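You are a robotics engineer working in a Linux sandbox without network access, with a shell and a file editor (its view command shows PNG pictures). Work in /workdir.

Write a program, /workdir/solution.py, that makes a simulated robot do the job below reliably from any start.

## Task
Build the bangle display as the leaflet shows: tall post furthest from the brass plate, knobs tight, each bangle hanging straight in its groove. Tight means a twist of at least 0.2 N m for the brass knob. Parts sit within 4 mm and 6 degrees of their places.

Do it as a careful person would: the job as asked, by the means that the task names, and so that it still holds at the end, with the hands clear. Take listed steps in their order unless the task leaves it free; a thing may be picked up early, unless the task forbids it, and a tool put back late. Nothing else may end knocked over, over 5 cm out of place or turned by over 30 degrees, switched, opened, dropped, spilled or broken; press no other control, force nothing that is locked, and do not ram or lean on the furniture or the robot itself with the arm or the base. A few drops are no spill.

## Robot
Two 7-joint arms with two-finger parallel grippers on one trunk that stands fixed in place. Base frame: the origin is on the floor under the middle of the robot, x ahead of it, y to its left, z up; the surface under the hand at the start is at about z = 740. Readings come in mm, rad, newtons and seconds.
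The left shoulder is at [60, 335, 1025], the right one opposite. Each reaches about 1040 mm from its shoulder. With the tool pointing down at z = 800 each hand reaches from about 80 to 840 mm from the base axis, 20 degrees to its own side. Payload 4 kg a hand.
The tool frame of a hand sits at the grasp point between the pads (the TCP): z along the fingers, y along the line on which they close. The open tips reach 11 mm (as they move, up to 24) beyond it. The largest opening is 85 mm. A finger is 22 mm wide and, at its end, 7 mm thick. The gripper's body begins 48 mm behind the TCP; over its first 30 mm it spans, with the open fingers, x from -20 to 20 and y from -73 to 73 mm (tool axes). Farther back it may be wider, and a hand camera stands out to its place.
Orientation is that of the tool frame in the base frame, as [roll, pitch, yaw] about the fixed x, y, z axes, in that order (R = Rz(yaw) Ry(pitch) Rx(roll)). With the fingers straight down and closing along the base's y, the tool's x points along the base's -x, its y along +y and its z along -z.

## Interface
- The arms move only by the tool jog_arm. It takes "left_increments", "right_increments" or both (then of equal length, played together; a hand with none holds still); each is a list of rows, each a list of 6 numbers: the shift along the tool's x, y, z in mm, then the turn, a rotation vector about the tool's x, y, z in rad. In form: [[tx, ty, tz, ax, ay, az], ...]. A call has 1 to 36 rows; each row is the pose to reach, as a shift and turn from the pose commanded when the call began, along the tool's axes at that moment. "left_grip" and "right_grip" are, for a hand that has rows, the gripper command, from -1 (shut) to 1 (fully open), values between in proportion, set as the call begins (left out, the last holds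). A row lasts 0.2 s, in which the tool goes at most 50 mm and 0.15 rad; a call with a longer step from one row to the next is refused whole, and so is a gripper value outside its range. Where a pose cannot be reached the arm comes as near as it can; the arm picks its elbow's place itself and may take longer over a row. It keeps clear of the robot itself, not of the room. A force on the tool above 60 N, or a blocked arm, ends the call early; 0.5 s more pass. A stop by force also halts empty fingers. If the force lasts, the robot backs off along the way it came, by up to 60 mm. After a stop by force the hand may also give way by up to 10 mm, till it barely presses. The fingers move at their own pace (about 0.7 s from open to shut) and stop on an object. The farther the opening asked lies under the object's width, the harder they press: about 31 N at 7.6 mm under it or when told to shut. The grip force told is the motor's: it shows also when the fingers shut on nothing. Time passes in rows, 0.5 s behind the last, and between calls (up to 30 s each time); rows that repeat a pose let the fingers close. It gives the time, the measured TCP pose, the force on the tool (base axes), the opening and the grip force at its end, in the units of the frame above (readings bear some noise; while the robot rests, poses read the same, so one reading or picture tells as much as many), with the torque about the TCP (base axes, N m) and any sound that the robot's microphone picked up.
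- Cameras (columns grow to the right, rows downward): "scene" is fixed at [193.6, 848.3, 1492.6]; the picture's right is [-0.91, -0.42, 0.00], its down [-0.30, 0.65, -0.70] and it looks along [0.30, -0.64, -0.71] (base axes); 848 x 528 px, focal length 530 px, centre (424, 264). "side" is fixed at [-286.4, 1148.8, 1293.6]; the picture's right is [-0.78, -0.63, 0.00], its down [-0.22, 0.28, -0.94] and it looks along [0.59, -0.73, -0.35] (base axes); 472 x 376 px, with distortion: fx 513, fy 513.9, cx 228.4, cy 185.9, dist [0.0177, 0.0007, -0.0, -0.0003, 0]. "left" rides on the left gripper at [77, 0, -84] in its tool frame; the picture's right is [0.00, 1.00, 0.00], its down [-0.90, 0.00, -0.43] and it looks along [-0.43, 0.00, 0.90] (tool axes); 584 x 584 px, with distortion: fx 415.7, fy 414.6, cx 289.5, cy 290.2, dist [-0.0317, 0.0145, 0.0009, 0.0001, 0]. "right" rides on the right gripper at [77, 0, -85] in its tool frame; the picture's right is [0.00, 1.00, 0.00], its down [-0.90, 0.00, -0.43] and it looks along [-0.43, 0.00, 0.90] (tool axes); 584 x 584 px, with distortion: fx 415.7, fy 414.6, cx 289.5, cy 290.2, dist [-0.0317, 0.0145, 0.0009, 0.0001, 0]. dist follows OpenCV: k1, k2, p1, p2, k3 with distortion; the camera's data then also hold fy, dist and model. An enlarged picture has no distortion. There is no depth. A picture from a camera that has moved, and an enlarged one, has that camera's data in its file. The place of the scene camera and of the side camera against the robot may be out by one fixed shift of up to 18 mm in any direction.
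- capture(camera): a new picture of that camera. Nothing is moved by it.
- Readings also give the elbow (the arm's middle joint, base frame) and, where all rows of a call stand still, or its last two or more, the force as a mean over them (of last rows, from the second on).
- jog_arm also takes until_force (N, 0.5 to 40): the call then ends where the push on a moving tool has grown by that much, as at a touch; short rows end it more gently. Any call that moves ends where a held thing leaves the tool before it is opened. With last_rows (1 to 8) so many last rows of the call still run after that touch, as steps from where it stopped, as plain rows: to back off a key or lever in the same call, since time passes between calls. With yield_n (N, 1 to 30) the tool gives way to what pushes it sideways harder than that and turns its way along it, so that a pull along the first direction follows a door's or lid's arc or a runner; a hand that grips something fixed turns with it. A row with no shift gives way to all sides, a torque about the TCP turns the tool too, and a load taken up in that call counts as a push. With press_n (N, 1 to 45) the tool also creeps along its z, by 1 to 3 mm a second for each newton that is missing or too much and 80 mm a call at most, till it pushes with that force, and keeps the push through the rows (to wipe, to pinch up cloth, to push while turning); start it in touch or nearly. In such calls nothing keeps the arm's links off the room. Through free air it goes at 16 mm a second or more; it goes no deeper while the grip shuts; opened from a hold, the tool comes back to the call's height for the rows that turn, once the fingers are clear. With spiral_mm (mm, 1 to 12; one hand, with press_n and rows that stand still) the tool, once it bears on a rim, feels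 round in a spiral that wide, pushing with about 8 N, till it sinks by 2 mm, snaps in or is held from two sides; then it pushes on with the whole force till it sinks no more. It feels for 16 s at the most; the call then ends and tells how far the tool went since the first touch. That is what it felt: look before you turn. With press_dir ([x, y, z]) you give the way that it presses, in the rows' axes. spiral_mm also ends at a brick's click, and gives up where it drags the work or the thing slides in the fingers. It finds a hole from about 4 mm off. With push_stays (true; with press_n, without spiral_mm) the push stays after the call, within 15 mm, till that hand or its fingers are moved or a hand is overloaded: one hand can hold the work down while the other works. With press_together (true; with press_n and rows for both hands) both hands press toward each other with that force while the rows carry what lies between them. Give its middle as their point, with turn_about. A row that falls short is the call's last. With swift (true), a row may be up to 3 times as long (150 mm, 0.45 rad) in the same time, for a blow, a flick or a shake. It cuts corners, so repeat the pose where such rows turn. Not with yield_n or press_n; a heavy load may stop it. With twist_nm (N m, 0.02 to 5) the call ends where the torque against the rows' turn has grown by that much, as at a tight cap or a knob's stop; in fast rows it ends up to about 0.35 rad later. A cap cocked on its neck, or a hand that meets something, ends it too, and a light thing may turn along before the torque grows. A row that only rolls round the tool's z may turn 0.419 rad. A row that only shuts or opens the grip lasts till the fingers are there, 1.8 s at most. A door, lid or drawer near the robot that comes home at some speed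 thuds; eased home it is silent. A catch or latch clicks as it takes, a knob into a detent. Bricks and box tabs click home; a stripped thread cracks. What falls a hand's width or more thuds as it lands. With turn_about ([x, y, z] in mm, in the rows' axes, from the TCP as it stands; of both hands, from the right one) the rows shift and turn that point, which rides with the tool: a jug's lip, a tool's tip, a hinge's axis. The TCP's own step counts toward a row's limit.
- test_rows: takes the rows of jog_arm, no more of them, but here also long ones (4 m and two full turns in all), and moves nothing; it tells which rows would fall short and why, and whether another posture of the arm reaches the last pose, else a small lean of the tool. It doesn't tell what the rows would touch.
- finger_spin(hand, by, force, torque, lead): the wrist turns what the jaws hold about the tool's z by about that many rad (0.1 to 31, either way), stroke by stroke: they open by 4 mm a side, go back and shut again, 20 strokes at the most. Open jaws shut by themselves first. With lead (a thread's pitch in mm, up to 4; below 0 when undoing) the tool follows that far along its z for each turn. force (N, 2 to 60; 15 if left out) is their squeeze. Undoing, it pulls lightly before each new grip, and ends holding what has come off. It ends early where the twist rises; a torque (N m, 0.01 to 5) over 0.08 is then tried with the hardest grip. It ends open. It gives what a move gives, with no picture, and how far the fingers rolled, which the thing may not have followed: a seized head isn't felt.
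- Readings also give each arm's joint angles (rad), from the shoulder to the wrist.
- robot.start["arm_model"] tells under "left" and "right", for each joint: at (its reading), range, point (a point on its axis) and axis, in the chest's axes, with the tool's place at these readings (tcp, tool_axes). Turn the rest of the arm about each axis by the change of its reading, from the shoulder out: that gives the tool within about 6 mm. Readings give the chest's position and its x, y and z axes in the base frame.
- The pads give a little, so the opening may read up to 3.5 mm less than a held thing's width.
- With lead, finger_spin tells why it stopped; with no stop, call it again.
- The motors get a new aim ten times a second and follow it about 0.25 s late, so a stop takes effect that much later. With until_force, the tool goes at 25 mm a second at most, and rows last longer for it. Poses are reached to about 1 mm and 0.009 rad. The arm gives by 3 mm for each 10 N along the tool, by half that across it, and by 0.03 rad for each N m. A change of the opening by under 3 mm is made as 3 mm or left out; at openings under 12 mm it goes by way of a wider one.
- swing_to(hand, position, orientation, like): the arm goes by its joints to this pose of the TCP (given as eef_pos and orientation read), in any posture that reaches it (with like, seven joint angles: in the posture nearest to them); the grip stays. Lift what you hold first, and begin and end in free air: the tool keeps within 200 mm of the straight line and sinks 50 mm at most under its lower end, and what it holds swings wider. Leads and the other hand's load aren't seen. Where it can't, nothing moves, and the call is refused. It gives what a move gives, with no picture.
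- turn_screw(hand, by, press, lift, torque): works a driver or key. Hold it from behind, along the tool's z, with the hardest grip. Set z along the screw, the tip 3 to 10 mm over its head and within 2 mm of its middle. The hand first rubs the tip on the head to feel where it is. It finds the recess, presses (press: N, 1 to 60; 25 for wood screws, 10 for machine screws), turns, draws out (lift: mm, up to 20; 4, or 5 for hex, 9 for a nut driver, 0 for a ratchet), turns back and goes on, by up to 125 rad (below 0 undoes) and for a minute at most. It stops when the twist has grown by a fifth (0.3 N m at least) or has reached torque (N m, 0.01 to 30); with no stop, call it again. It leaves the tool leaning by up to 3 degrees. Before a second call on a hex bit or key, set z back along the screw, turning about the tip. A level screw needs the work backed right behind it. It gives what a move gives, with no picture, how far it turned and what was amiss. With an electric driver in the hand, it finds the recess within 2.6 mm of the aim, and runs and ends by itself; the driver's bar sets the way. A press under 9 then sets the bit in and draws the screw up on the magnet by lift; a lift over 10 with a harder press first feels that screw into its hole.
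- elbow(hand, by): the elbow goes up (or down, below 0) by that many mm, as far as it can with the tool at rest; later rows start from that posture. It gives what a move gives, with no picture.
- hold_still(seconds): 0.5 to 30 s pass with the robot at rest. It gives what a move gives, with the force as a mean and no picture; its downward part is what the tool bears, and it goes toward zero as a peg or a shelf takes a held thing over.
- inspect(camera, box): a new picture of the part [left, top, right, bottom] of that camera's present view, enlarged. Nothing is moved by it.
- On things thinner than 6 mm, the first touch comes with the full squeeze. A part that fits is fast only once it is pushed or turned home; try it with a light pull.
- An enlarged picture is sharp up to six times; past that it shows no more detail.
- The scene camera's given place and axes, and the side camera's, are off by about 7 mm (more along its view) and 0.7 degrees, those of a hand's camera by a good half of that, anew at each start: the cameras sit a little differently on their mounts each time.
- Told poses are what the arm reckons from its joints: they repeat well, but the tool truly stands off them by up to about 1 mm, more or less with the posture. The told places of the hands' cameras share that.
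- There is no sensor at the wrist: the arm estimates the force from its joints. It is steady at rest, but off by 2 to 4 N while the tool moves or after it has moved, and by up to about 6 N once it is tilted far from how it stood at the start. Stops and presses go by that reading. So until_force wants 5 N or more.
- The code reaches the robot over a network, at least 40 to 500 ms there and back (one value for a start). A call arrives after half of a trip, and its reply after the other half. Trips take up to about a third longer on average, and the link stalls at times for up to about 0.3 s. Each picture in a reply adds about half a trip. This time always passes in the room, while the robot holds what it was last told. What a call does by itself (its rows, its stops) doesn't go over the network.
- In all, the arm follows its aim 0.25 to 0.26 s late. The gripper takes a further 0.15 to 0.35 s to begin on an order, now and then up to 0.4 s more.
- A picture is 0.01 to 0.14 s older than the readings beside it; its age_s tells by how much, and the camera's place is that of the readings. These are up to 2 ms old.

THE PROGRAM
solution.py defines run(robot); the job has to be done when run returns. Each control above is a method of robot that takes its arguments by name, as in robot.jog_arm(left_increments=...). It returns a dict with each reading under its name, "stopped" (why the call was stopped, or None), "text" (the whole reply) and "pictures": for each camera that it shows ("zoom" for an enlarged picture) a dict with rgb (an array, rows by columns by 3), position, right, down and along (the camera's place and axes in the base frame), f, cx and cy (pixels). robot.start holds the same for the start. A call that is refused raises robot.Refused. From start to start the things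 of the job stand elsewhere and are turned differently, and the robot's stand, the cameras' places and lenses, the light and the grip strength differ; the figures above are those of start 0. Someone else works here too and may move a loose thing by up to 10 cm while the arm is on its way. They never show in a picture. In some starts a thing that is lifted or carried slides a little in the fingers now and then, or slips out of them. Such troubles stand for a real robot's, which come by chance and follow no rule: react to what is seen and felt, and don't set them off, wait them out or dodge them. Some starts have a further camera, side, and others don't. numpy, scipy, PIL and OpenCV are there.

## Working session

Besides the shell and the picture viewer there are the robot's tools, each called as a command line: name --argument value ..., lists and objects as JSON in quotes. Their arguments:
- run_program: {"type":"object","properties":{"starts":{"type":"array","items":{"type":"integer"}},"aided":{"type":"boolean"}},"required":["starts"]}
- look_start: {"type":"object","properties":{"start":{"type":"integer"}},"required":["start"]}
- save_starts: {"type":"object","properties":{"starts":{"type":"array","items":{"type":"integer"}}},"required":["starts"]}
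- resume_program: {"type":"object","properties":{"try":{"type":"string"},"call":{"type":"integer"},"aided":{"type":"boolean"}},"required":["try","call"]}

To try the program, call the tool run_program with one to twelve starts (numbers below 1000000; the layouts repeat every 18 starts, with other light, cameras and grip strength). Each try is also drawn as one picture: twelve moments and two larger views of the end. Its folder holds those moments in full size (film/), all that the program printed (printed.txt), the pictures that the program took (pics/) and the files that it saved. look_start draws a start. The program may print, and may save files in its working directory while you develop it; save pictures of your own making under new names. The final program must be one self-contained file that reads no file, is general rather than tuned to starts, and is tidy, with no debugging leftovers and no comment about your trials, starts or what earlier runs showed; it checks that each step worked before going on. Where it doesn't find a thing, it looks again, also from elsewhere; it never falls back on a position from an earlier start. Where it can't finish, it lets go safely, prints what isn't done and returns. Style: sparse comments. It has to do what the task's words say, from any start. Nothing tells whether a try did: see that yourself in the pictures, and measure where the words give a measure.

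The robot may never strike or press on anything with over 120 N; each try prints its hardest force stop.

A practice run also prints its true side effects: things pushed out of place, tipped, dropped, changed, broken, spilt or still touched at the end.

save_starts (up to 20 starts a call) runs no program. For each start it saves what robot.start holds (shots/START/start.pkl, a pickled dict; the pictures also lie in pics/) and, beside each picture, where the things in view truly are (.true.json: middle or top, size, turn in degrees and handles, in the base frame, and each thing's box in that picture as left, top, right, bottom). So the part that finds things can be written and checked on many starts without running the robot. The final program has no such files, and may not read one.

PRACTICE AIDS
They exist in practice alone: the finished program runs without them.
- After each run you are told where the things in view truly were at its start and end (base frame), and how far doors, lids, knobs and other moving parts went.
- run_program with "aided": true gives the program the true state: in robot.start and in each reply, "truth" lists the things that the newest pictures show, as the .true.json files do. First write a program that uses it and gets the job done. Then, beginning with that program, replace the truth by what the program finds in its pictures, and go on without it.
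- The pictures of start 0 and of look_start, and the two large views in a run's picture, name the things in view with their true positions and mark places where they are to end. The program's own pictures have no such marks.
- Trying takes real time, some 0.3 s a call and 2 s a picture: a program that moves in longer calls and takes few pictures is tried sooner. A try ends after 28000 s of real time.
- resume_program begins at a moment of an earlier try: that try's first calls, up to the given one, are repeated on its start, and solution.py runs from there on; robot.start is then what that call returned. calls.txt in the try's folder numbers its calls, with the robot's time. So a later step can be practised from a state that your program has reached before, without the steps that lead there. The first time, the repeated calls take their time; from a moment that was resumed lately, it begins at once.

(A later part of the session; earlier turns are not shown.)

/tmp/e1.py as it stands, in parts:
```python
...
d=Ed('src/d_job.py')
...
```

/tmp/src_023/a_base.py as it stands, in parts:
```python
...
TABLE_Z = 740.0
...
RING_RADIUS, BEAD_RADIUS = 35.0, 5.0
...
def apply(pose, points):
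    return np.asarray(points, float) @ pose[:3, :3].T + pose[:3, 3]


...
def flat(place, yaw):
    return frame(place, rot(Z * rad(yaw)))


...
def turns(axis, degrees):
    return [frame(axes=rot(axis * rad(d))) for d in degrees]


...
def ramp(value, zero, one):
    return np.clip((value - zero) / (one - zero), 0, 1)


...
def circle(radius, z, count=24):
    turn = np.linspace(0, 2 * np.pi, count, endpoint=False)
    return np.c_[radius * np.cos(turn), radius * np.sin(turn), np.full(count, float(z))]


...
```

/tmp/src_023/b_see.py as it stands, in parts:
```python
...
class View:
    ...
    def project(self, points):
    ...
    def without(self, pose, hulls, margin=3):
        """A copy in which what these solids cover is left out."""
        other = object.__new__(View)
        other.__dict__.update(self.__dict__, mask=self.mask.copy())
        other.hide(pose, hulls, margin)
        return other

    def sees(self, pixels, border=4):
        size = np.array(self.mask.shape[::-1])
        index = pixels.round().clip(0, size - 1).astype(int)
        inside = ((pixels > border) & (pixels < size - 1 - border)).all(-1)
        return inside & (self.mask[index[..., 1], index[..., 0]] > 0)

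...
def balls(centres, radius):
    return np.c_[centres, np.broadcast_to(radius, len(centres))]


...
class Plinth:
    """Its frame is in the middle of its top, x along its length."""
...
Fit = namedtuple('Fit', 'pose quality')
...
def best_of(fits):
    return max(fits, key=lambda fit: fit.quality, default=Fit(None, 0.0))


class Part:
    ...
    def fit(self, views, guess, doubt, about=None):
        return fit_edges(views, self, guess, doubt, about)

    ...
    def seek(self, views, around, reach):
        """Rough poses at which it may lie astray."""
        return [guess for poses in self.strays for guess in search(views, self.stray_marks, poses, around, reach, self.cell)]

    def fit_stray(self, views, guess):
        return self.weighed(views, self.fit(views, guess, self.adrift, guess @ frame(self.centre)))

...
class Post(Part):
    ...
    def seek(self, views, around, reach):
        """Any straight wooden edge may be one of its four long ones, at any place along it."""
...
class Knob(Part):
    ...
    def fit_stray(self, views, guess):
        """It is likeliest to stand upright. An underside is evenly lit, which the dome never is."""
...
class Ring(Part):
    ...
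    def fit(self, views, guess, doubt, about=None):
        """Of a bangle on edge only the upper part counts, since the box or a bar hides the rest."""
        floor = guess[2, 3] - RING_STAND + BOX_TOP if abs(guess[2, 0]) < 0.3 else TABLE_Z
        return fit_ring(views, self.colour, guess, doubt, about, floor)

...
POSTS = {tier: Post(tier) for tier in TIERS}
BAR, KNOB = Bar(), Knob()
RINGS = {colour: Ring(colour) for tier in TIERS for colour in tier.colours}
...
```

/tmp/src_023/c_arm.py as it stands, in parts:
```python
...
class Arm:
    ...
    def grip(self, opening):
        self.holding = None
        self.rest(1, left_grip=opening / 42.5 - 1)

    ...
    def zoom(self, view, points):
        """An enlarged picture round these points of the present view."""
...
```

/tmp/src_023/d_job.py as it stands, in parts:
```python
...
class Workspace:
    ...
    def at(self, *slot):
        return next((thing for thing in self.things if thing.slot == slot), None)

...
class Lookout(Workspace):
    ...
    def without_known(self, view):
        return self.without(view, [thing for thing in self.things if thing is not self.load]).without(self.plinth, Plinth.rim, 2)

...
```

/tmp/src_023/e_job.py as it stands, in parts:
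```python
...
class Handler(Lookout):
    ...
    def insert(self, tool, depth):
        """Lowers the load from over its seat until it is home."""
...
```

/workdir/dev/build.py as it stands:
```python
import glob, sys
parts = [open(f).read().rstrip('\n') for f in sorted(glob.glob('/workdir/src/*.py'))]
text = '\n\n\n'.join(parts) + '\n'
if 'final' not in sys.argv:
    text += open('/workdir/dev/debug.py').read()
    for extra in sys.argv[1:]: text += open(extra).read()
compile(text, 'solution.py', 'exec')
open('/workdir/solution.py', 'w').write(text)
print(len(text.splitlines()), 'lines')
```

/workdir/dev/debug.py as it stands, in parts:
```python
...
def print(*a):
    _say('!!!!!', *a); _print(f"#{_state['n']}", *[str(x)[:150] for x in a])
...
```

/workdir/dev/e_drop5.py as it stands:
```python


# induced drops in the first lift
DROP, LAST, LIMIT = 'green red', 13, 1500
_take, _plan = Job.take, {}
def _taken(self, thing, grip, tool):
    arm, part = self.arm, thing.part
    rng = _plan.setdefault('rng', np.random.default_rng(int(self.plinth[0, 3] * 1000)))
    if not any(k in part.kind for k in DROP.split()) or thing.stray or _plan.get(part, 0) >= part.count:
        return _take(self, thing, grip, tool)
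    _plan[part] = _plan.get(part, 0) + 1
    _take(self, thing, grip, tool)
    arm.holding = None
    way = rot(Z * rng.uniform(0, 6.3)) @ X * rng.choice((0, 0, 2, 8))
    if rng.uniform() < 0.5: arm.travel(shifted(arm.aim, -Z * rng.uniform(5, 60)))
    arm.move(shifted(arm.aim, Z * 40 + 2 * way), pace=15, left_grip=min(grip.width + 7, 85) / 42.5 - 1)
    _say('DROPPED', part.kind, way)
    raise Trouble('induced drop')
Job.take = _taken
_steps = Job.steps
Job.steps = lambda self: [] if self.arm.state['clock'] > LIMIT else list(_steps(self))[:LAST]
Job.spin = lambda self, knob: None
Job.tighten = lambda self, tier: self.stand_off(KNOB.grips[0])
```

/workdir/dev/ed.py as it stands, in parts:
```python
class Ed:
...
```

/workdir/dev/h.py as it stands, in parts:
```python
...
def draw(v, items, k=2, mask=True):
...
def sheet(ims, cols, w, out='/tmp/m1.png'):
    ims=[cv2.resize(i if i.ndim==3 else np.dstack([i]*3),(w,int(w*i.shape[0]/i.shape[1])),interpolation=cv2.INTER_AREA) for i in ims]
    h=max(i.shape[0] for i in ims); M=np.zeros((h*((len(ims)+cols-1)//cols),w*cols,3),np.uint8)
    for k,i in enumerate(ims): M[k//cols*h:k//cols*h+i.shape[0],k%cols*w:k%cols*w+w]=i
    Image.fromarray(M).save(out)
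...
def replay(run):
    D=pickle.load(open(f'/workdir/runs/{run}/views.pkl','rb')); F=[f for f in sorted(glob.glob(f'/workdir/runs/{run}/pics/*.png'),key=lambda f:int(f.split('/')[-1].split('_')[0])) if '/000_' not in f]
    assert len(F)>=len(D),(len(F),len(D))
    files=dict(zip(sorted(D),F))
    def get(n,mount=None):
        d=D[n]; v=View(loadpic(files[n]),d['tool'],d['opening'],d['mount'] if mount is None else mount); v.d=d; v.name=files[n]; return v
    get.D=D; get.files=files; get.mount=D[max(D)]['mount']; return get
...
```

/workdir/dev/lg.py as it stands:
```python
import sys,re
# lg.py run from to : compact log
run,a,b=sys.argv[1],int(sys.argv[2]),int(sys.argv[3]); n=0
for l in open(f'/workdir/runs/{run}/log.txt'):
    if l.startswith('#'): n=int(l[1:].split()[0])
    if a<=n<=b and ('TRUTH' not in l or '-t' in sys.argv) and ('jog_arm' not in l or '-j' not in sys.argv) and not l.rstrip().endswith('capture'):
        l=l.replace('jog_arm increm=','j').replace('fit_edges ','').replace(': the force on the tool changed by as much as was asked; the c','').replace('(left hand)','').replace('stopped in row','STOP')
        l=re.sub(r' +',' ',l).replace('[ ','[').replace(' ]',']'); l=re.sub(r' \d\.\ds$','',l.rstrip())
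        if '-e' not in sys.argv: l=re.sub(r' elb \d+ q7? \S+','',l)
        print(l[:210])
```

View /tmp/m1.png

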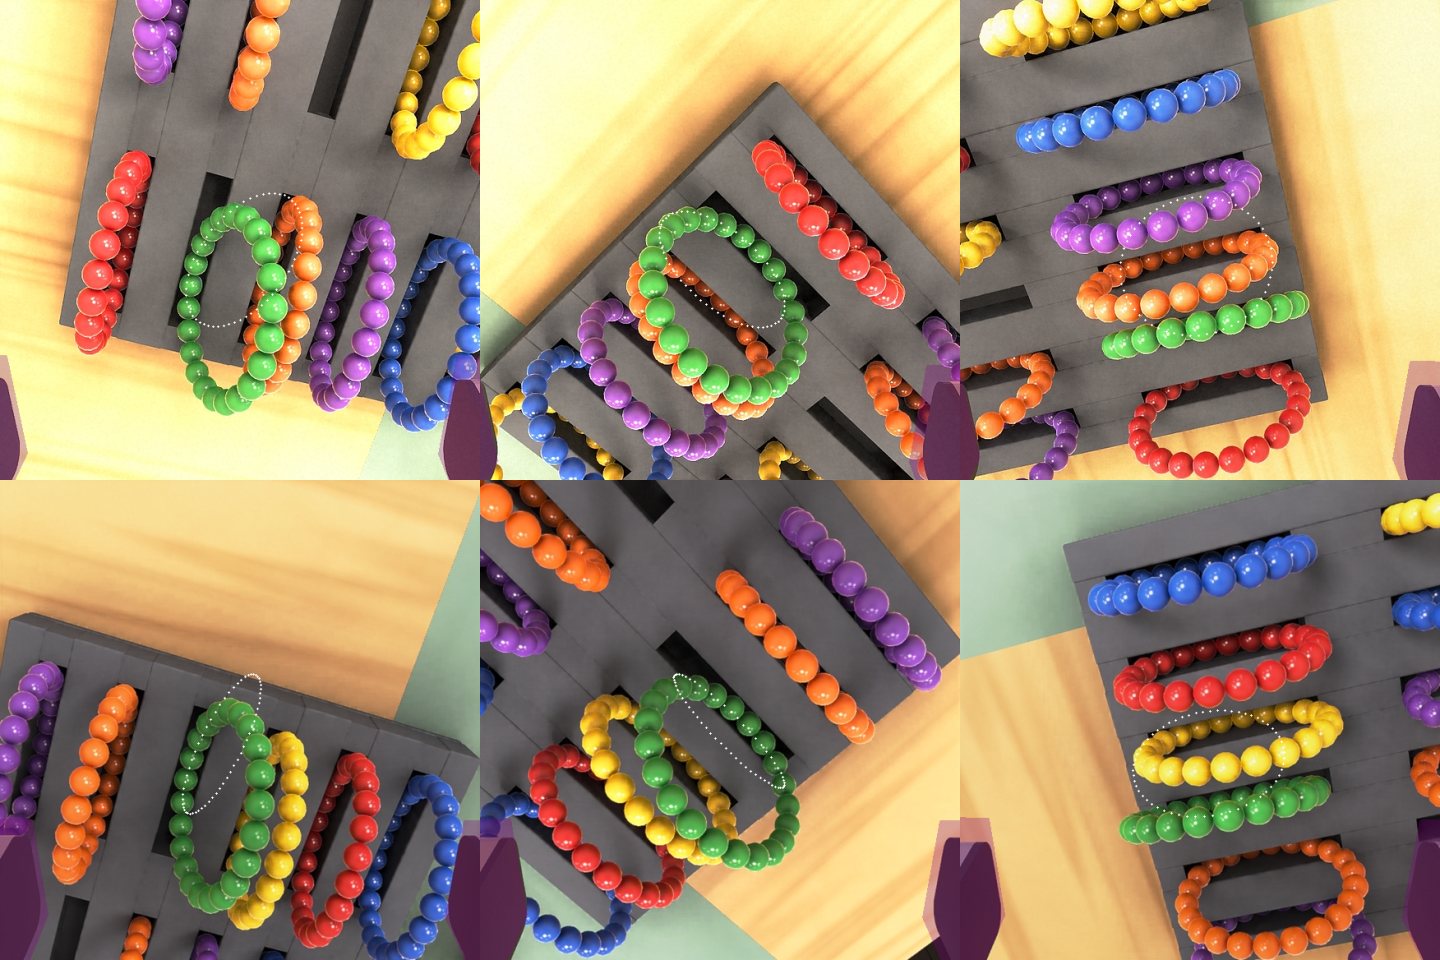

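```bash
cd /workdir/dev; grep "TRUTH.*green" ../runs/023_start135/log.txt | tail -4; grep "TRUTH.*green" ../runs/023_start132/log.txt | head -12; cat t31.py; sed -n 316,365p ../runs/023_start135/log.txt | grep -v jog_arm | cut -c1-220
```

```text
      TRUTH green chunky bangle (514.0, -162.0, 786.0) -91.0 17
      TRUTH green chunky bangle (403.0, 65.0, 938.0) -104.0 19
      TRUTH green chunky bangle (430.0, 177.0, 862.0) -104.0 20
      TRUTH green chunky bangle (520.0, -148.0, 797.0) -92.0 37
      TRUTH green chunky bangle (533.0, -134.0, 786.0) -92.0 1
      TRUTH green chunky bangle (636.0, -169.0, 786.0) -92.0 1
      TRUTH green chunky bangle (534.0, -136.0, 786.0) -92.0 90
      TRUTH green chunky bangle (531.0, 20.0, 938.0) -106.0 19
      TRUTH green chunky bangle (562.0, 131.0, 862.0) -106.0 19
      TRUTH green chunky bangle (524.0, -122.0, 797.0) -92.0 79
      TRUTH green chunky bangle (544.0, -106.0, 797.0) -93.0 82
      TRUTH green chunky bangle (568.0, -100.0, 797.0) -90.0 86
      TRUTH green chunky bangle (592.0, -90.0, 796.0) -89.0 88
      TRUTH green chunky bangle (617.0, -87.0, 796.0) -92.0 91
      TRUTH green chunky bangle (629.0, -85.0, 796.0) -96.0 91
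      TRUTH green chunky bangle (647.0, -87.0, 796.0) -95.0 90
from h import *
import sys
from multiprocessing import Pool
PART={p.kind:p for p in [*POSTS.values(),BAR,KNOB,*RINGS.values()]}
def one(run):
    g=replay(run); N=sorted(g.D); out=[]
    for n in N:
        d=g.D[n]
        if d.get('study') and d['study'][0]=='short post' and d['study'][3]>0.4:
            V=[]
            for k in N:
                if d['from']<k<=n and 'zoom' in g.files[k]:
                    v=g(k)
                    for kind,_,pose,slot,load in d['things']:
                        v=v.without(pose,PART[kind].hulls,3 if slot else 6)
                    V.append(v.without(d['plinth'],Plinth.rim,2))
            P=POSTS[TIERS[0]]; T=POSTS[TIERS[1]]
            f=P.examine(V,d['study'][1]); r=T.fit_stray(V,f.pose@frame(-90*Z))
            out.append(f'{run[9:]} #{n} was {d["study"][3]:.2f} now {f.quality:.2f} rival {r.quality:.2f} tilt {angle(f.pose[:3,2],Z):.0f}')
    return '\n'.join(out)
runs=[f.split('/')[-1] for p in sys.argv[1:] for f in sorted(glob.glob(f'/workdir/runs/{p}_*'))]
print('\n'.join(filter(None,Pool(2).map(one,runs))))
!!!!! the green bangle at the left: induced drop
===== the green bangle at the left
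#193 292.7 capture 
      TRUTH green chunky bangle (520.0, -148.0, 797.0) -92.0 37
      TRUTH orange chunky bangle (514.0, -128.0, 786.0) -92.0 5
    NOTE green bangle [ 514.2 -162.6] 0.74 0.71 0.66 |  0.1s
    NOTE blue bangle [ 514.2 -162.6] 0.92 0.91 0.91 | (515.8 -65.9 786.0) yaw 88.4 tilt 0.4 | (413.2 -33.4 786.0) yaw 87.9 tilt 0.5 0.1s
    NOTE purple bangle [ 514.2 -162.6] 0.93 0.92 0.79 | (408.5 -190.6 786.0) yaw 89.5 tilt 1.6 | (513.1 -100.4 786.0) yaw 89.9 tilt 0.9 0.1s
    NOTE red bangle [ 514.2 -162.6] 0.98 0.98 0.98 0.91 0.90 | (512.5 -193.6 786.0) yaw 87.8 tilt 1.3 | (412.3 -65.9 786.0) yaw 87.2 tilt 0.1 0.1s
    NOTE orange bangle [ 514.2 -162.6] 0.73 0.72 0.60 0.54 0.40 | (409.7 -159.9 786.0) yaw 88.7 tilt 0.9 | (513.9 -133.9 786.0) yaw 89.9 tilt 2.6 0.1s
    NOTE yellow bangle [ 514.2 -162.6] 0.78 0.74 | (412.1 -99.0 786.0) yaw 89.4 tilt 1.4 | (517.1 -34.9 786.0) yaw 89.4 tilt 0.5 0.1s
#195 295.4 capture 
#197 299.6 capture 
    hunt green bangle [ 514.2 -162.6]
    cand green bangle [ 519.1 -142.4  750.3] z [ 0.7 -6.7  7.4] x [-0.3 -7.5 -6.7] | 0.82 0.84 0.60 0.82 0.62 0.40 0.53 0.34 0.37 0.42
#199 304.4 capture 
#200 304.4 inspect box=[112, 104, 448, 440]
#202 309.1 capture 
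#203 309.1 inspect box=[110, 101, 447, 438]
#205 313.8 capture 
#206 313.8 inspect box=[110, 100, 448, 438]
#208 316.8 capture 
#209 316.8 inspect box=[111, 100, 449, 438]
#211 321.5 capture 
#212 321.5 inspect box=[112, 102, 449, 439]
    STUDY green bangle q 0.63 [ 517.8 -139.3  748.3] z [ 0.7 -7.4  6.7] x [-0.8 -6.7 -7.4] 0.8s
    cand green bangle [ 525.4 -167.3  794.1] z [ 1.3 -2.3  9.6] x [ 5.4 -8.  -2.7] | 
#214 324.7 capture 
#215 324.7 inspect box=[93, 77, 471, 454]
#217 329.4 capture 
#218 329.4 inspect box=[109, 101, 447, 439]
#220 334.0 capture 
#221 334.0 inspect box=[89, 75, 468, 453]
    STUDY green bangle q 0.39 [ 523.2 -170.8  786.4] z [ 2.5 -4.1  8.8] x [ 4.7 -7.4 -4.8] 0.4s
```

```bash
cd /workdir/dev; cat > t39.py <<'E'
from h import *
import sys
PART={p.kind:p for p in [*POSTS.values(),BAR,KNOB,*RINGS.values()]}
def known(g,k,d):
    v=g(k)
    for kind,_,pose,slot,load in d['things']:
        v=v.without(pose,PART[kind].hulls,3 if slot else 6)
    return v.without(d['plinth'],Plinth.rim,2)
ims=[]
for run,n,c in (('023_start135',212,(520,-148,797)),('023_start132',211,(524,-122,797))):
    g=replay(run); d=g.D[n]; ks=[k for k in sorted(g.D) if d['from']<k<=n and 'zoom' in g.files[k]]
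    R=RINGS['green']
    for masked in (0,1):
        V=[known(g,k,d) if masked else g(k) for k in ks]
        fits=[R.fit_stray(V,flat(c,y)@t) for y in (88,268) for t in turns(Y,(0,15,30,45,60))]
        f=best_of(fits); print(run,masked,len(V),[round(x.quality,2) for x in fits],f.pose[:3,3],f.pose[:3,0])
    ims+=[draw(v,[(R,f.pose)],1) for v in V[:3]]
    wide=[k for k in sorted(g.D) if k<=d['from']][-2:]
    for masked in (0,1):
        W=[known(g,k,d) if masked else g(k) for k in wide]
        G=R.seek(W,np.array(c),220)
        for x in G[:5]:
            f=R.fit_stray(W,x.pose); print('  ',masked,round(x.quality,2),x.pose[:3,3],x.pose[:3,0],'->',round(f.quality,2),f.pose[:3,3],f.pose[:3,0])
sheet(ims,3,480)
E
python3 t39.py
```

```text
023_start135 0 5 [np.float64(0.84), np.float64(0.84), np.float64(0.85), np.float64(0.85), np.float64(0.85), np.float64(0.84), np.float64(0.63), np.float64(0.34), np.float64(0.53), np.float64(0.37)] [ 519.11 -149.24  795.98] [ 0.03  0.91 -0.42]
023_start135 1 5 [np.float64(0.43), np.float64(0.9), np.float64(0.88), np.float64(0.88), np.float64(0.88), np.float64(0.43), np.float64(0.47), np.float64(0.36), np.float64(0.59), np.float64(0.46)] [ 519.33 -149.56  795.81] [ 0.02  0.9  -0.44]
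   0 0.9 [ 520. -151.  795.] [ 0.09  0.86 -0.5 ] -> 0.91 [ 519.47 -149.1   794.24] [ 0.02  0.91 -0.42]
   0 0.57 [ 511. -124.  745.] [-0.31  0.95  0.  ] -> 0.49 [ 511.64 -127.42  751.28] [-0.27  0.96 -0.03]
   0 0.51 [ 499. -151.  745.] [-0.3  -0.92 -0.26] -> 0.84 [ 514.63 -143.71  743.95] [-0.15 -0.8  -0.59]
   0 0.46 [ 544. -139.  755.] [ 0.58 -0.64 -0.5 ] -> 0.77 [ 526.01 -140.76  742.99] [ 0.17 -0.72 -0.67]
   0 0.42 [ 517. -172.  835.] [ 0.  0. -1.] -> 0.76 [ 521.4  -150.53  807.6 ] [ 0.03  0.92 -0.38]
   1 0.74 [ 520. -142.  765.] [ 0.07 -0.7  -0.71] -> 0.81 [ 519.43 -143.1   753.71] [-0.02 -0.75 -0.66]
   1 0.56 [ 499. -148.  765.] [-0.48 -0.84 -0.26] -> 0.81 [ 509.59 -146.77  749.19] [-0.22 -0.85 -0.47]
   1 0.48 [ 526. -166.  795.] [ 0.48 -0.84 -0.26] -> 0.6 [ 525.21 -167.12  794.27] [ 0.53 -0.8  -0.27]
   1 0.47 [ 541. -139.  745.] [ 0.58 -0.64 -0.5 ] -> 0.83 [ 522.24 -141.55  742.28] [ 0.04 -0.75 -0.66]
   1 0.44 [ 487. -127.  785.] [0.98 0.21 0.  ] -> 0.35 [ 490.45 -124.34  781.58] [0.99 0.07 0.14]
023_start132 0 4 [np.float64(0.89), np.float64(0.89), np.float64(0.89), np.float64(0.89), np.float64(0.89), np.float64(0.89), np.float64(0.58), np.float64(0.39), np.float64(0.39), np.float64(0.39)] [ 523.38 -123.44  796.48] [ 0.03  0.93 -0.36]
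023_start132 1 4 [np.float64(0.91), np.float64(0.91), np.float64(0.9), np.float64(0.9), np.float64(0.9), np.float64(0.91), np.float64(0.49), np.float64(0.6), np.float64(0.6), np.float64(0.44)] [ 523.39 -123.46  796.51] [-0.02 -0.93  0.36]
   0 0.91 [ 524. -125.  795.] [ 0.09  0.86 -0.5 ] -> 0.89 [ 523.56 -122.95  794.19] [ 0.03  0.94 -0.35]
   0 0.52 [ 521. -104.  765.] [ 0.04 -0.42 -0.91] -> 0.6 [ 521.46 -111.94  762.84] [-0.06 -0.63 -0.78]
   0 0.51 [ 500. -122.  745.] [-0.3  -0.92 -0.26] -> 0.82 [ 515.46 -118.89  745.46] [-0.17 -0.87 -0.47]
   0 0.46 [ 551. -107.  755.] [ 0.7  -0.51 -0.5 ] -> 0.74 [ 529.37 -112.34  739.78] [ 0.18 -0.73 -0.66]
   0 0.43 [ 524. -146.  825.] [-0.  0. -1.] -> 0.88 [ 523.73 -123.22  796.63] [ 0.03  0.94 -0.35]
   1 0.78 [ 518. -113.  755.] [-0.07 -0.7  -0.71] -> 0.81 [ 516.69 -114.57  748.19] [-0.19 -0.76 -0.62]
   1 0.59 [ 539. -113.  835.] [ 0.09 -0.86 -0.5 ] -> 0.34 [ 534.84 -117.34  830.45] [-0.02 -0.92 -0.39]
   1 0.5 [ 530. -140.  805.] [ 0.48 -0.84 -0.26] -> 0.55 [ 529.79 -142.11  805.84] [ 0.58 -0.72 -0.38]
   1 0.48 [ 491. -107.  755.] [-0.78 -0.57 -0.26] -> 0.81 [ 516.48 -113.32  747.97] [-0.2  -0.73 -0.65]
   1 0.46 [ 500. -152.  815.] [ 0.85  0.18 -0.5 ] -> 0.37 [ 505.59 -147.29  810.9 ] [ 0.91  0.32 -0.27]
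```

View /tmp/m1.png

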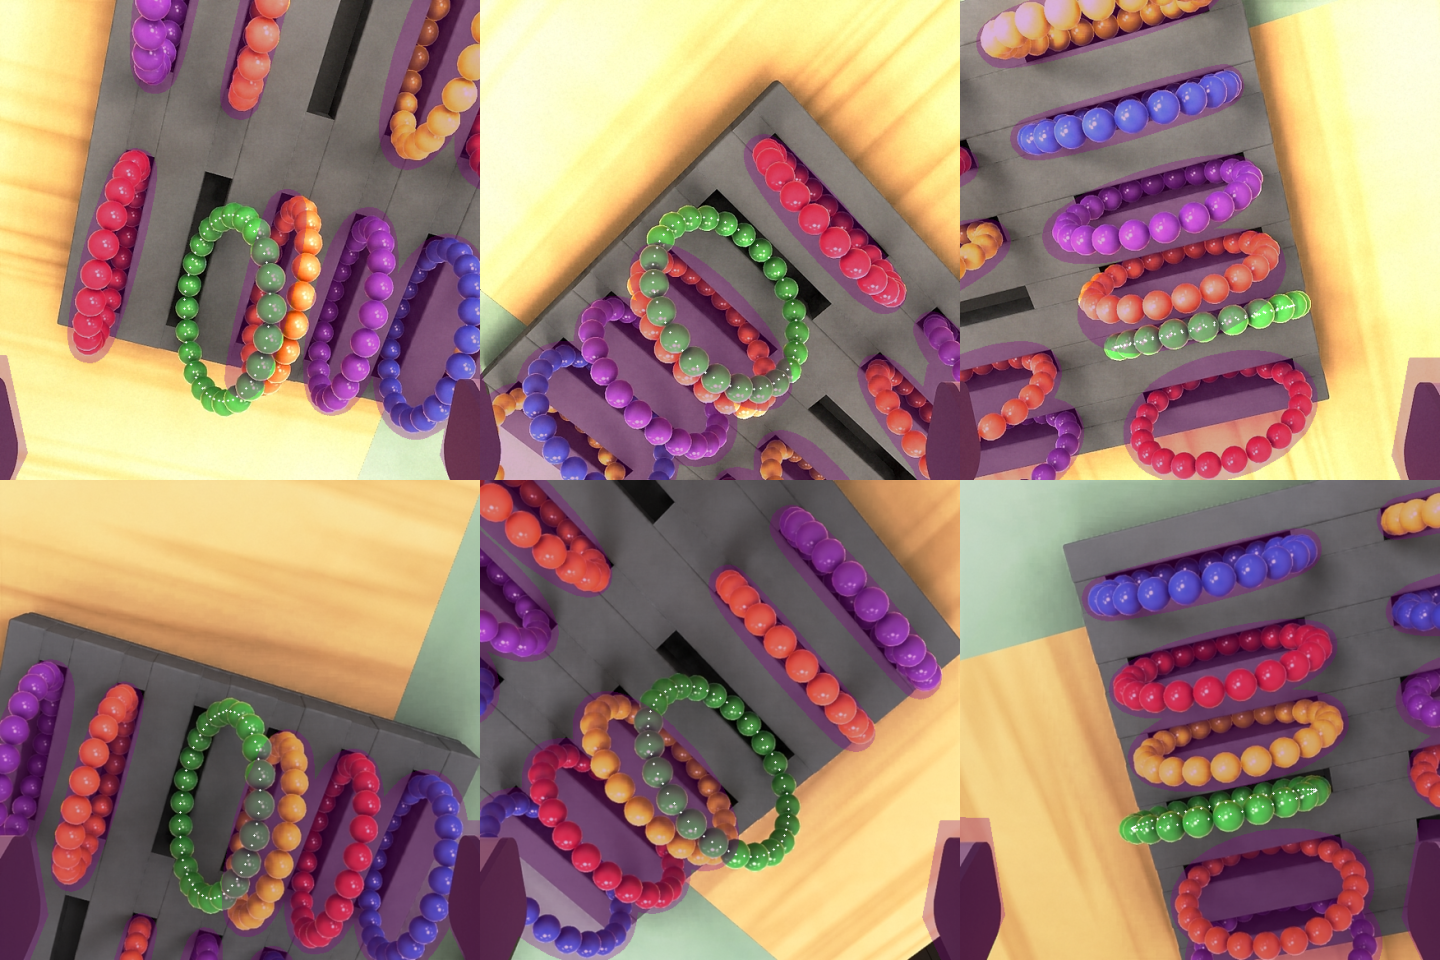

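```bash
cd /workdir/dev; python3 lg.py 023_start134 270 292 -e | cut -c1-230; grep -n "TRUTH.*\(plinth\|bar\)" ../runs/023_start134/log.txt | tail -8
```

```text
#270 423.9 j1 grip=-1.0 -> [537.5 -336.9 771.5] yaw 113 lean 28 off [0.8 0.5 -0.3] F [1.8 0.9 0.5] o 80.6 elb 1175 q 0.9,1.2,-0.0,0.8,-0.2,0.7,0.4
#271 425.1 j3 -> [538. -337.4 812.] yaw 113 lean 28 off [1.3 0. 0.2] F [1.6 0.8 -0.4] o 80.2 elb 1195 q 0.9,1.2,-0.0,0.8,-0.1,0.7,0.4
#272 433.0 j36 -> [620. -59. 1028.3] yaw 245 lean 48 off [0.7 0.7 -1.4] F [2.7 -0.3 0.4] o 80.2 elb 1382 q 0.3,0.6,-0.0,1.5,-1.0,0.7,-0.8
#273 434.1 j3 -> [624.2 -44.3 1029.2] yaw 252 lean 52 off [0.6 0.8 -0.5] F [2.2 -0.1 1.1] o 80.2 elb 1389 q 0.3,0.5,-0.1,1.6,-1.1,0.5,-0.7
 fit_ring red q 0.76 (624.0 -57.0 1025.9) yaw -94.2 tilt 35.4 d [-0.1 -1.3 0.1] [0. 1.1 0.]
 HELD [0.3 -1.3 -0.3] [-0. 1.1 0.]
#275 435.5 j3 -> [624.1 -45.2 975.] yaw 251 lean 51 off [-0.8 0.1 4.9] F [1.9 -1.5 10.1] o 80.2 elb 1371 q 0.2,0.6,-0.2,1.7,-1.3,0.4,-0.5
#276 436.4 j2 -> [625.4 -46.4 975.4] yaw 251 lean 52 off [0.5 -1.1 5.3] F [-0.6 -2.2 17.4] o 80.2 elb 1368 q 0.2,0.6,-0.2,1.7,-1.3,0.4,-0.4
#277 437.4 j2 -> [624.9 -46.8 976.6] yaw 251 lean 52 off [-0.4 0.1 -2.8] F [-0.9 -1.7 14.1] o 80.2 elb 1368 q 0.2,0.6,-0.2,1.7,-1.3,0.4,-0.5
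#278 438.3 j2 -> [625.3 -46.5 978.2] yaw 251 lean 52 off [0.7 0.8 -2.4] F [0.4 -1.2 11.1] o 80.2 elb 1368 q 0.2,0.6,-0.2,1.7,-1.3,0.4,-0.5
#279 439.3 j2 -> [624.9 -46.7 979.8] yaw 252 lean 53 off [-0.5 0.2 -2.4] F [0.7 -0.8 7.7] o 80.2 elb 1369 q 0.2,0.6,-0.2,1.7,-1.3,0.5,-0.5
!!!!! the red bangle at the right: the arm was stopped: it touches something
===== the red bangle at the right
#280 446.2 j4 until_=15 -> [625.8 -42.7 1023.9] yaw 250 lean 57 off [1.2 2.5 -6.1] F [2.3 0.3 1.1] o 80.2 elb 1384 q 0.1,0.6,-0.3,1.7,-1.4,0.5,-0.4
#281 447.0 j1 until_=15 -> [624.4 -45.4 1029.7] yaw 249 lean 55 off [-0.2 -0.2 -0.3] F [2.1 0.6 0.8] o 80.2 elb 1389 q 0.2,0.5,-0.2,1.7,-1.3,0.4,-0.5
 fit_ring red q 0.76 (624.4 -57.9 1026.6) yaw -95.2 tilt 40.5 d [-0.2 0. -0.1] [0. -0.5 0.]
 HELD [0.5 -1.2 -0.4] [-0. 0.7 0.]
#283 450.3 j2 until_=15 -> [622.4 -45.6 972.4] yaw 249 lean 54 off [-2. -0.1 2.3] F [0.4 -1.1 7.3] o 80.2 elb 1367 q 0.1,0.6,-0.4,1.8,-1.6,0.3,-0.1
#284 451.1 j1 until_=15 -> [624.6 -46.1 972.8] yaw 249 lean 54 off [0.2 -0.6 2.7] F [-0.5 -1.4 10.7] o 80.2 elb 1365 q 0.1,0.6,-0.4,1.7,-1.6,0.3,-0.1
#285 452.7 j23 until_=8 -> [623.4 -36.3 974.4] yaw 249 lean 54 off [0. 0. 0.] F [1. -2.5 3.5] o 80.2 elb 1368 q 0.1,0.6,-0.4,1.8,-1.6,0.3,-0.1 STOP 5
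#286 453.7 j2 until_=15 -> [624.7 -43.7 972.9] yaw 249 lean 54 off [0.1 2.4 0.1] F [1. 0.3 4.9] o 80.2 elb 1366 q 0.1,0.6,-0.4,1.8,-1.6,0.3,-0.1
#287 454.5 j1 until_=15 -> [624.4 -46.4 973.2] yaw 249 lean 54 off [-0.2 -0.3 0.4] F [-0.1 -0.5 6.3] o 80.2 elb 1366 q 0.1,0.6,-0.4,1.7,-1.6,0.3,-0.1
!!!!! the red bangle at the right: the bangle caught on the way
===== the red bangle at the right
#288 501.3 j36 until_=15 -> [505.6 451.1 862.7] yaw 165 lean 49 off [1.6 -0.9 -7.1] F [1.8 -0.4 -0.5] o 80.2 elb 1360 q -0.3,0.6,0.6,2.4,-1.9,1.1,2.8
#289 504.5 j2 until_=15 -> [506. 450.3 797.] yaw 165 lean 49 off [2. -1.7 -6.5] F [2.8 -1.8 1.4] o 80.2 elb 1291 q -0.3,0.9,0.5,2.4,-2.1,1.2,2.9
#290 505.4 j1 until_=15 -> [503.5 451.8 803.5] yaw 165 lean 50 off [-0.5 -0.2 0.] F [2.7 -0.9 0.3] o 80.2 elb 1296 q -0.3,0.9,0.5,2.4,-2.1,1.2,3.0
#291 507.8 j11 until_=6 -> [504.7 451.6 766.5] yaw 165 lean 50 off [0. 0. 0.] F [2.7 -1.6 0.3] o 80.2 elb 1253 q -0.3,1.0,0.5,2.4,-2.2,1.3,3.0 STOP 9
#292 509.0 j1 grip=1.0 -> [504.6 451.7 766.4] yaw 165 lean 50 off [-0.1 0.1 -0.1] F [2.7 -1.3 0.] o 85.1 elb 1253 q -0.3,1.0,0.5,2.4,-2.2,1.3,3.0
151:      TRUTH velvet bar (591.0, 122.0, 1023.0) -95.0 1
167:      TRUTH velvet bar (639.0, 99.0, 967.0) -95.0 0
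322:      TRUTH velvet bar (544.0, 107.0, 877.0) -95.0 0
489:      TRUTH velvet bar (639.0, 98.0, 967.0) -93.0 0
558:      TRUTH display plinth (592.0, 103.0, 755.0) -95.0 0
559:      TRUTH velvet bar (639.0, 98.0, 967.0) -94.0 0
586:      TRUTH velvet bar (639.0, 99.0, 967.0) -93.0 0
599:      TRUTH velvet bar (639.0, 98.0, 967.0) -96.0 0
```

```bash
cd /workdir; ls runs/023_start134 runs/023_start134/film; python3 - <<'E'
import sys; sys.path.insert(0,'dev')
import os; os.chdir('dev')
from h import *
g=replay('023_start134')
F=sorted(glob.glob('/workdir/runs/023_start134/film/*'))
ims=[np.array(Image.open(g.files[n]).convert('RGB')) for n in (274,282)]
ims+=[np.array(Image.open(f).convert('RGB')) for f in F[7:11] if f.endswith(('png','jpg'))]
sheet(ims,3,520)
E
```

```text
runs/023_start134:
calls.txt
film
film.png
log.txt
pics
printed.txt
solution.py
views.pkl

runs/023_start134/film:
00_0s.png
01_39s.png
02_62s.png
03_98s.png
04_139s.png
05_172s.png
06_239s.png
07_300s.png
08_420s.png
09_656s.png
10_760s.png
11_871s.png
```

View /tmp/m1.png

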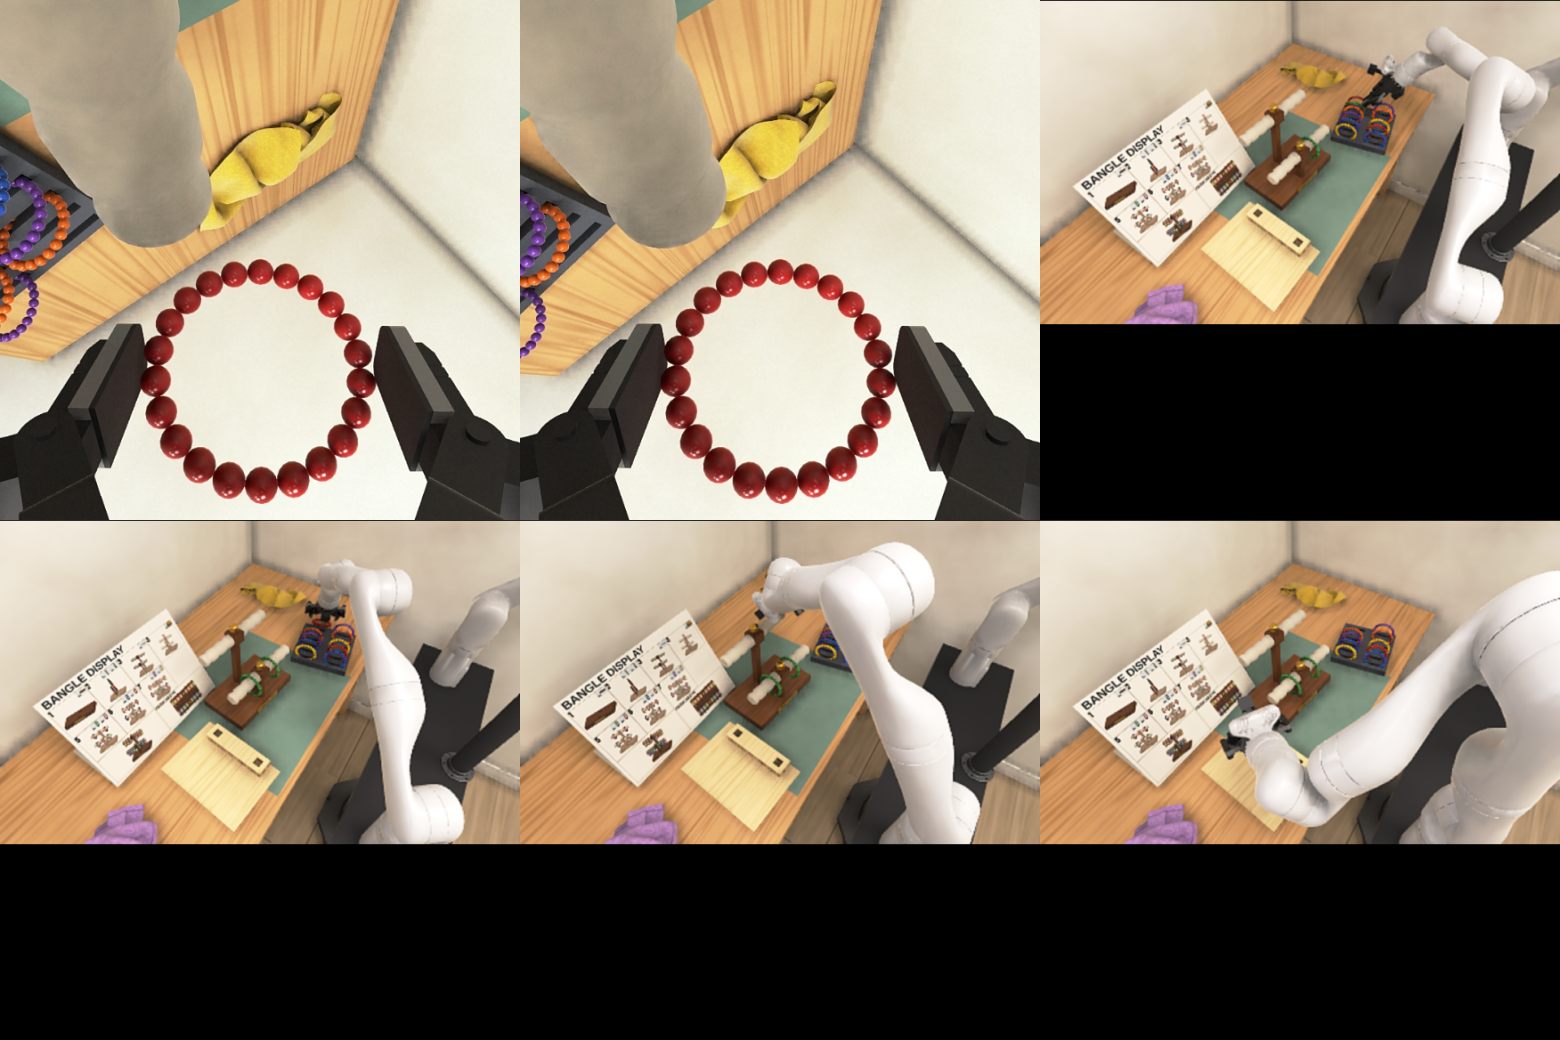

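```bash
cd /workdir; cat dev/ed.py; python3 - <<'E'
import sys; sys.path.insert(0,'dev')
from ed import Ed
b=Ed('src/b_see.py')
b('''        """The less of it is in sight, the less a fit counts."""
        shown = np.mean([view.sees(view.project(apply(fit.pose, self.balls[:, :3]))) for view in views])
        return Fit(fit.pose, fit.quality * ramp(shown, 0.1, 0.5))
''','''        """The less of it is in sight, the less a fit counts; one that is sunk in the table counts nothing."""
        points = apply(fit.pose, self.balls[:, :3])
        shown = np.mean([view.sees(view.project(points)) for view in views])
        return Fit(fit.pose, fit.quality * ramp(shown, 0.1, 0.5) * ramp(points[:, 2].min() - TABLE_Z, -14, -4))
''')
d=Ed('src/d_job.py')
d('''    def without_known(self, view):
        return self.without(view, [thing for thing in self.things if thing is not self.load]).without(self.plinth, Plinth.rim, 2)
''','''    def without_known(self, view, part):
        """The picture without the known things, but for bangles that are told from this part by their colour."""
        kept = [ring for ring in RINGS.values() if isinstance(part, Ring) and ring is not part]
        things = [thing for thing in self.things if thing is not self.load and thing.part not in kept]
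        return self.without(view, things).without(self.plinth, Plinth.rim, 2)
''')
d('seen = [self.without_known(view) for view in views]','seen = [self.without_known(view, part) for view in views]')
d('self.without_known(self.arm.zoom(view, middle + circle(60 + size, 0)))','self.without_known(self.arm.zoom(view, middle + circle(60 + size, 0)), part)')
e=Ed('src/e_job.py')
e('''        stand = [self.at(tier, stage) for stage in ('post', 'bar', 'knob')]
''','''        pinched = self.grip.width < RING_RADIUS
        stand = [self.at(tier, stage) for stage in ('post', 'bar', 'knob') if pinched]
''')
E
grep -n "without_known" src/*.py dev/*.py | cut -c1-150; cat dev/mock2.py; sed -n 1,200p dev/mock.py
```

```text
class Ed:
    def __init__(s,p): s.p='/workdir/'+p; s.s=open(s.p).read()
    def __call__(s,a,b):
        assert s.s.count(a)>=1,a
        s.s=s.s.replace(a,b); open(s.p,'w').write(s.s); return s
src/d_job.py:283:    def without_known(self, view, part):
src/d_job.py:291:        seen = [self.without_known(view, part) for view in views]
src/d_job.py:310:                views.append(self.without_known(self.arm.zoom(view, middle + circle(60 + size, 0)), part))
dev/e_drop2.py:24:            views = [J.without_known(v) for v in views]
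# kinematic check of the rescue grips
import sys; sys.argv.append('999')
exec(open('mock.py').read())
import copy, io, contextlib
TRIES=3
Part.examine=Knob.examine=lambda s,v,g: Fit(g,1.)
W={}
def settle(part,pose):
    if part is BAR: return at_height(upright(pose),pose[2,3]-8) if abs(pose[2,2])>.68 else pose
    if part is KNOB and pose[2,2]>.7: return frame(apply(pose,part.centre)-11*Z)
    if part is KNOB and pose[2,2]>-.8: return flat(apply(pose,part.centre),heading(pose[:3,2]))@LYING@frame(-9*Z)
    if isinstance(part,Ring) and abs(pose[2,0])<.5: return flat(pose[:3,3]-35*Z,0)@LYING
    return pose
_rel=Job.release
def rel(s): t=s.load; _rel(s); W['pose']=settle(t.part,shifted(t.pose,15*Z)); W['log'].append('down')
Job.release=rel
_rum=Job.rummage
def rum(s,part,place):
    if 'pose' not in W or part is not W['part']: return _rum(s,part,place)
    s.rise(); [s.overlook(np.r_[place[:2],770],400,y,5) for y in (200,90)]
    s.things.append(Thing(part,W['pose'],stray=True))
Job.rummage=rum
_take=Job.take
def take(s,t,g,tool): W['log'].append([x is g for x in t.part.grips].index(True)) if t.stray else 0; return _take(s,t,g,tool)
Job.take=take
_stand=Job.stand_off
kinds=[a for a in sys.argv[1:] if a in('short','tall','bar','side','inv','ring')]
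rng=np.random.default_rng(1)
for kind in kinds:
  out=[]
  for n in range(0,18,3):
    G=truth(n); r=R(n); J=Job(r); W.clear(); W['log']=[]; J.arm.park_other(); S=list(J.steps())
    k={'short':1,'tall':2,'bar':3+n%4//2,'side':5+n%4//2,'inv':5+n%4//2,'ring':9+n%12}[kind]
    for st in S[:k]: assert not J.attempt(st,0)
    part={'short':POSTS[TIERS[0]],'tall':POSTS[TIERS[1]],'bar':BAR,'side':KNOB,'inv':KNOB}.get(kind) or RINGS[S[k].name.split()[1]]
    J.find(part); base=copy.deepcopy((J.things,J.arm.state,J.arm.aim,J.done,r.T,r.o),{id(p):p for p in [BAR,KNOB,*POSTS.values(),*RINGS.values()]})
    for rep in range(3):
        J.things,J.arm.state,J.arm.aim,J.done,r.T,r.o=copy.deepcopy(base,{id(p):p for p in [BAR,KNOB,*POSTS.values(),*RINGS.values()]}); J.load=J.arm.holding=None; J.astray=[]; J.balked=[]; J.losses.clear(); J.losses[part]=2
        t=J.loose(part)[0]; J.things.remove(t)
        for _ in range(500):
            place=t.middle+rng.uniform(-1,1,3)*(60 if kind=='bar' else 140); yaw=rng.uniform(0,360); place[2]=740
            pose=flat(place,yaw)@{'bar':frame(Z*26)@turns(X,[90])[0],'side':frame(Z*13)@LYING@frame(-Z*9),'inv':frame(Z*21.5)@LYING@LYING}.get(kind,part.lays[0][0])
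            if kind=='bar': pose=flat(place+6*Z,heading(t.pose[:3,0])+rng.uniform(-20,20))@frame(Z*20)@turns(X,[90])[0]
            A=carried(pose,part.balls); B=np.vstack([carried(x.pose,x.part.balls) for x in J.things]+[carried(J.plinth,Plinth.balls)])
            if (cdist(A[:,:3],B[:,:3])-A[:,3:]-B[:,3]).min()>8 and (abs(apply(inverse(J.plinth),place)[:2])>(130,80)).any() and place[0]>260: break
        W.update(pose=pose,part=part,log=[]); J.whereabouts[part]=place; J.astray=[part]; t0=time.time(); r.t=0
        f=io.StringIO()
        with contextlib.redirect_stdout(f): 
            for i in range(5):
                if S[k].slot not in J.done: J.attempt([x for x in J.steps() if x.slot not in J.done][0],0)
            ok=S[k].slot in J.done
        out.append(f'{"ok" if ok else "FAIL"}{W["log"]}'.replace("'down'",'d').replace(' ',''))
        if not ok: print('  ',kind,n,place[:2],round(yaw),f.getvalue().replace('\n',' / ')[-130:],flush=True)
        if time.time()-t0>15: print('   slow',kind,time.time()-t0)
  print(kind,' '.join(out),flush=True)
import glob, sys, pickle, json, time, numpy as np
for _f in sorted(glob.glob('/workdir/src/*.py')): exec(compile(open(_f).read(), _f, 'exec'))
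np.set_printoptions(precision=1, suppress=True, linewidth=190)
def truth(s):
    T={}
    for f in glob.glob(f'/workdir/shots/{s}/pics/*.true.json'):
        for t in json.load(open(f))['things']: T[(t['name'],tuple(t['centre']))]=t
    return lambda n:[t for t in T.values() if n in t['name']]
class R:
    class Refused(Exception): pass
    def __init__(s,n):
        s.start=pickle.load(open(f'../shots/{n}/start.pkl','rb')); s.T=frame(s.start['left_eef_pos'],Rotation.from_euler('xyz',s.start['left_orientation']).as_matrix()); s.o=85; s.t=0; s.path=[]
    def rep(s,**k): return dict(dict(left_eef_pos=s.T[:3,3].tolist(),left_orientation=Rotation.from_matrix(s.T[:3,:3]).as_euler('xyz').tolist(),left_opening=s.o,left_elbow=[0,0,2000],**{'left_joint angles':[0]*7},stopped=None,clock=s.t,left_contact_force=[0,0,0]),**k)
    def jog_arm(s,left_increments,left_grip=None,**k):
        last=np.zeros(6); assert len(left_increments)<=36
        for r in np.array(left_increments):
            roll=abs(r[:2]).max()<1e-6 and abs(r[3:5]).max()<1e-6
            assert np.linalg.norm(r[:3]-last[:3])<50.01 and np.linalg.norm(rotvec(rot(last[3:]).T@rot(r[3:])))<(.419 if roll else .1501),(r,last)
            s.t+=max(.2,np.linalg.norm(r[:3]-last[:3])/25*('until_force' in k)); last=r; s.path.append(s.T@frame(r[:3],rot(r[3:])))
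        s.T=s.path[-1]; s.t+=.9
        if left_grip is not None:
            s.o=42.5*(left_grip+1)
            if s.o<1: s.o=min(((apart(t.pose,s.T@g.held)+min(turned(t.pose@l,s.T@g.held) for l in t.part.likes),g.width) for t in J.things for g in t.part.grips))[1]
        if 'until_force' in k and J.load and J.load.part.kind=='knob' and last[2]>14: s.k=getattr(s,'k',0)+1; s.T=shifted(s.T,(10 if s.k%2 else 6)*Z); return s.rep(stopped='force')
        return s.rep()
    def swing_to(s,**k): return s.rep()
    def finger_spin(s,**k): s.t+=40; s.o=38; return s.rep(stopped='torque')
class V:
    def __init__(s,t): s.tool=t; s.pose=t@frame(CAMERA_AT,rot(-Y*rad(CAMERA_PITCH))); s.eye=s.pose[:3,3]
    def without(s,*a): return s
    def remount(s,m): pass
def _look(self):
    if '-v' in sys.argv: print('    look',self.pose[:3,3],np.array(self.split(self.pose)[1]%360).round(),np.degrees(self.split(self.pose)[2]),'ease',round(self.ease(self.pose)),J.load and J.load.part.kind)
    return V(self.pose)
Arm.look=_look; Arm.zoom=lambda s,v,p:v
def fit_edges(v,p,g,*a,**k): return Fit(g,1.)
fit_ring=fit_edges; Part.weighed=lambda s,v,f:f
def calibrate(v,p): return np.zeros(6),Fit(p,1.)
def plate_shows(v,p): return float(p[0,1]>0)
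def search(views,marks,poses,around,reach,cell=3,count=4):
    z=poses[0][2,3]
    if marks is Plinth.marks: n='plinth'
    elif marks is Bar.marks: n='bar'
    elif marks is Knob.marks: n='knob'
    elif marks[0][0]=='wood': n='tall' if marks[0][1][:,2].max()>200 else 'short'
    else: n=marks[0][0]
    L=G(n)
    if n=='knob' and len(L)<2: L=[dict(centre=np.array(G('tall')[0]['centre'])*a+np.array(G('short')[0]['centre'])*(1-a),yaw=0) for a in (.35,.65)]
    if len(L)<2 and n not in('plinth','tall','short'):
        A=np.array([t['centre'][:2] for t in G('bangle')]); 
        if not hasattr(G,'spare'):
            c=A.mean(0); u=np.linalg.svd(A-c)[2]; 
            y=rad(G('bangle')[0]['yaw']); e=np.array([np.cos(y),np.sin(y)]); 
            if abs(e[1])<.7: e=np.array([-e[1],e[0]])
            f=np.array([-e[1],e[0]]); a=(A-c)@e; b=(A-c)@f
            C=np.array([c+e*(a.min()+32*i)+f*bb for i in range(6) for bb in (b.min(),b.max())])
            G.spare=[p for p in C if np.linalg.norm(A-p,axis=1).min()>15]; G.got={}
        if n not in G.got: G.got[n]=[dict(centre=G.spare.pop(),yaw=G('bangle')[0]['yaw']) for _ in range(2-len(L)) if G.spare]
        L=L+G.got[n]
    return [Fit(flat((*t['centre'][:2],z),t['yaw']),3.) for t in L]
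_r=Job.route
def _route(self,goal,*a):
    try: return _r(self,goal,*a)
    except Trouble:
        print('   from',self.arm.aim[:3,3],np.array(self.arm.split(self.arm.aim)[:2]),'to',goal[:3,3],np.array(self.arm.split(goal)[:2]),self.arm.reaches(goal),self.gaps([self.arm.aim,goal]).ravel()); raise
Job.route=_route; TRIES=1
if __name__!='__main__': sys.argv.append('999')
for n in [] if '999' in sys.argv else [int(a) for a in sys.argv[1:] if a.isdigit()] or range(18):
    G=truth(n); r=R(n); J=Job(r); t=time.time(); print(n,end=' '); J.build()
    P=np.array([p[:3,3] for p in r.path]); print(f'   robot {r.t:.0f}s cpu {time.time()-t:.0f}s',P.min(0),P.max(0))
```

```bash
cd /workdir/dev; nproc; (timeout 550 python3 mock2.py ring > /tmp/mr.txt 2>&1 &) ; timeout 500 python3 mock.py 0 6 8 11; sleep 5; cat /tmp/mr.txt
```

```text
2
0 The display is built.
   robot 767s cpu 4s [ 282.8 -208.2  776.5] [ 545.2  554.  1159.8]
6 The display is built.
   robot 779s cpu 5s [ 313.8 -200.2  776.5] [ 700.8  536.  1140. ]
8 The display is built.
   robot 770s cpu 4s [ 313.9 -320.3  776.5] [ 650.4  452.  1198.2]
11 The display is built.
   robot 776s cpu 5s [ 313.9 -195.5  776.5] [ 587.9  551.  1198.2]
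```

```bash
sleep 45; cat /tmp/mr.txt; pgrep -f mock2
```

```text
ring ok[1] ok[1] ok[1] ok[1] ok[2,d,1] ok[1] ok[] ok[1] ok[1] ok[1] ok[1] ok[1] ok[1] ok[1] ok[1] ok[1] ok[1] ok[1]
```

```bash
cd /workdir
rm -rf /tmp/src_024; cp -r src /tmp/src_024; python3 dev/build.py dev/e_drop5.py
```

```text
2125 lines
```

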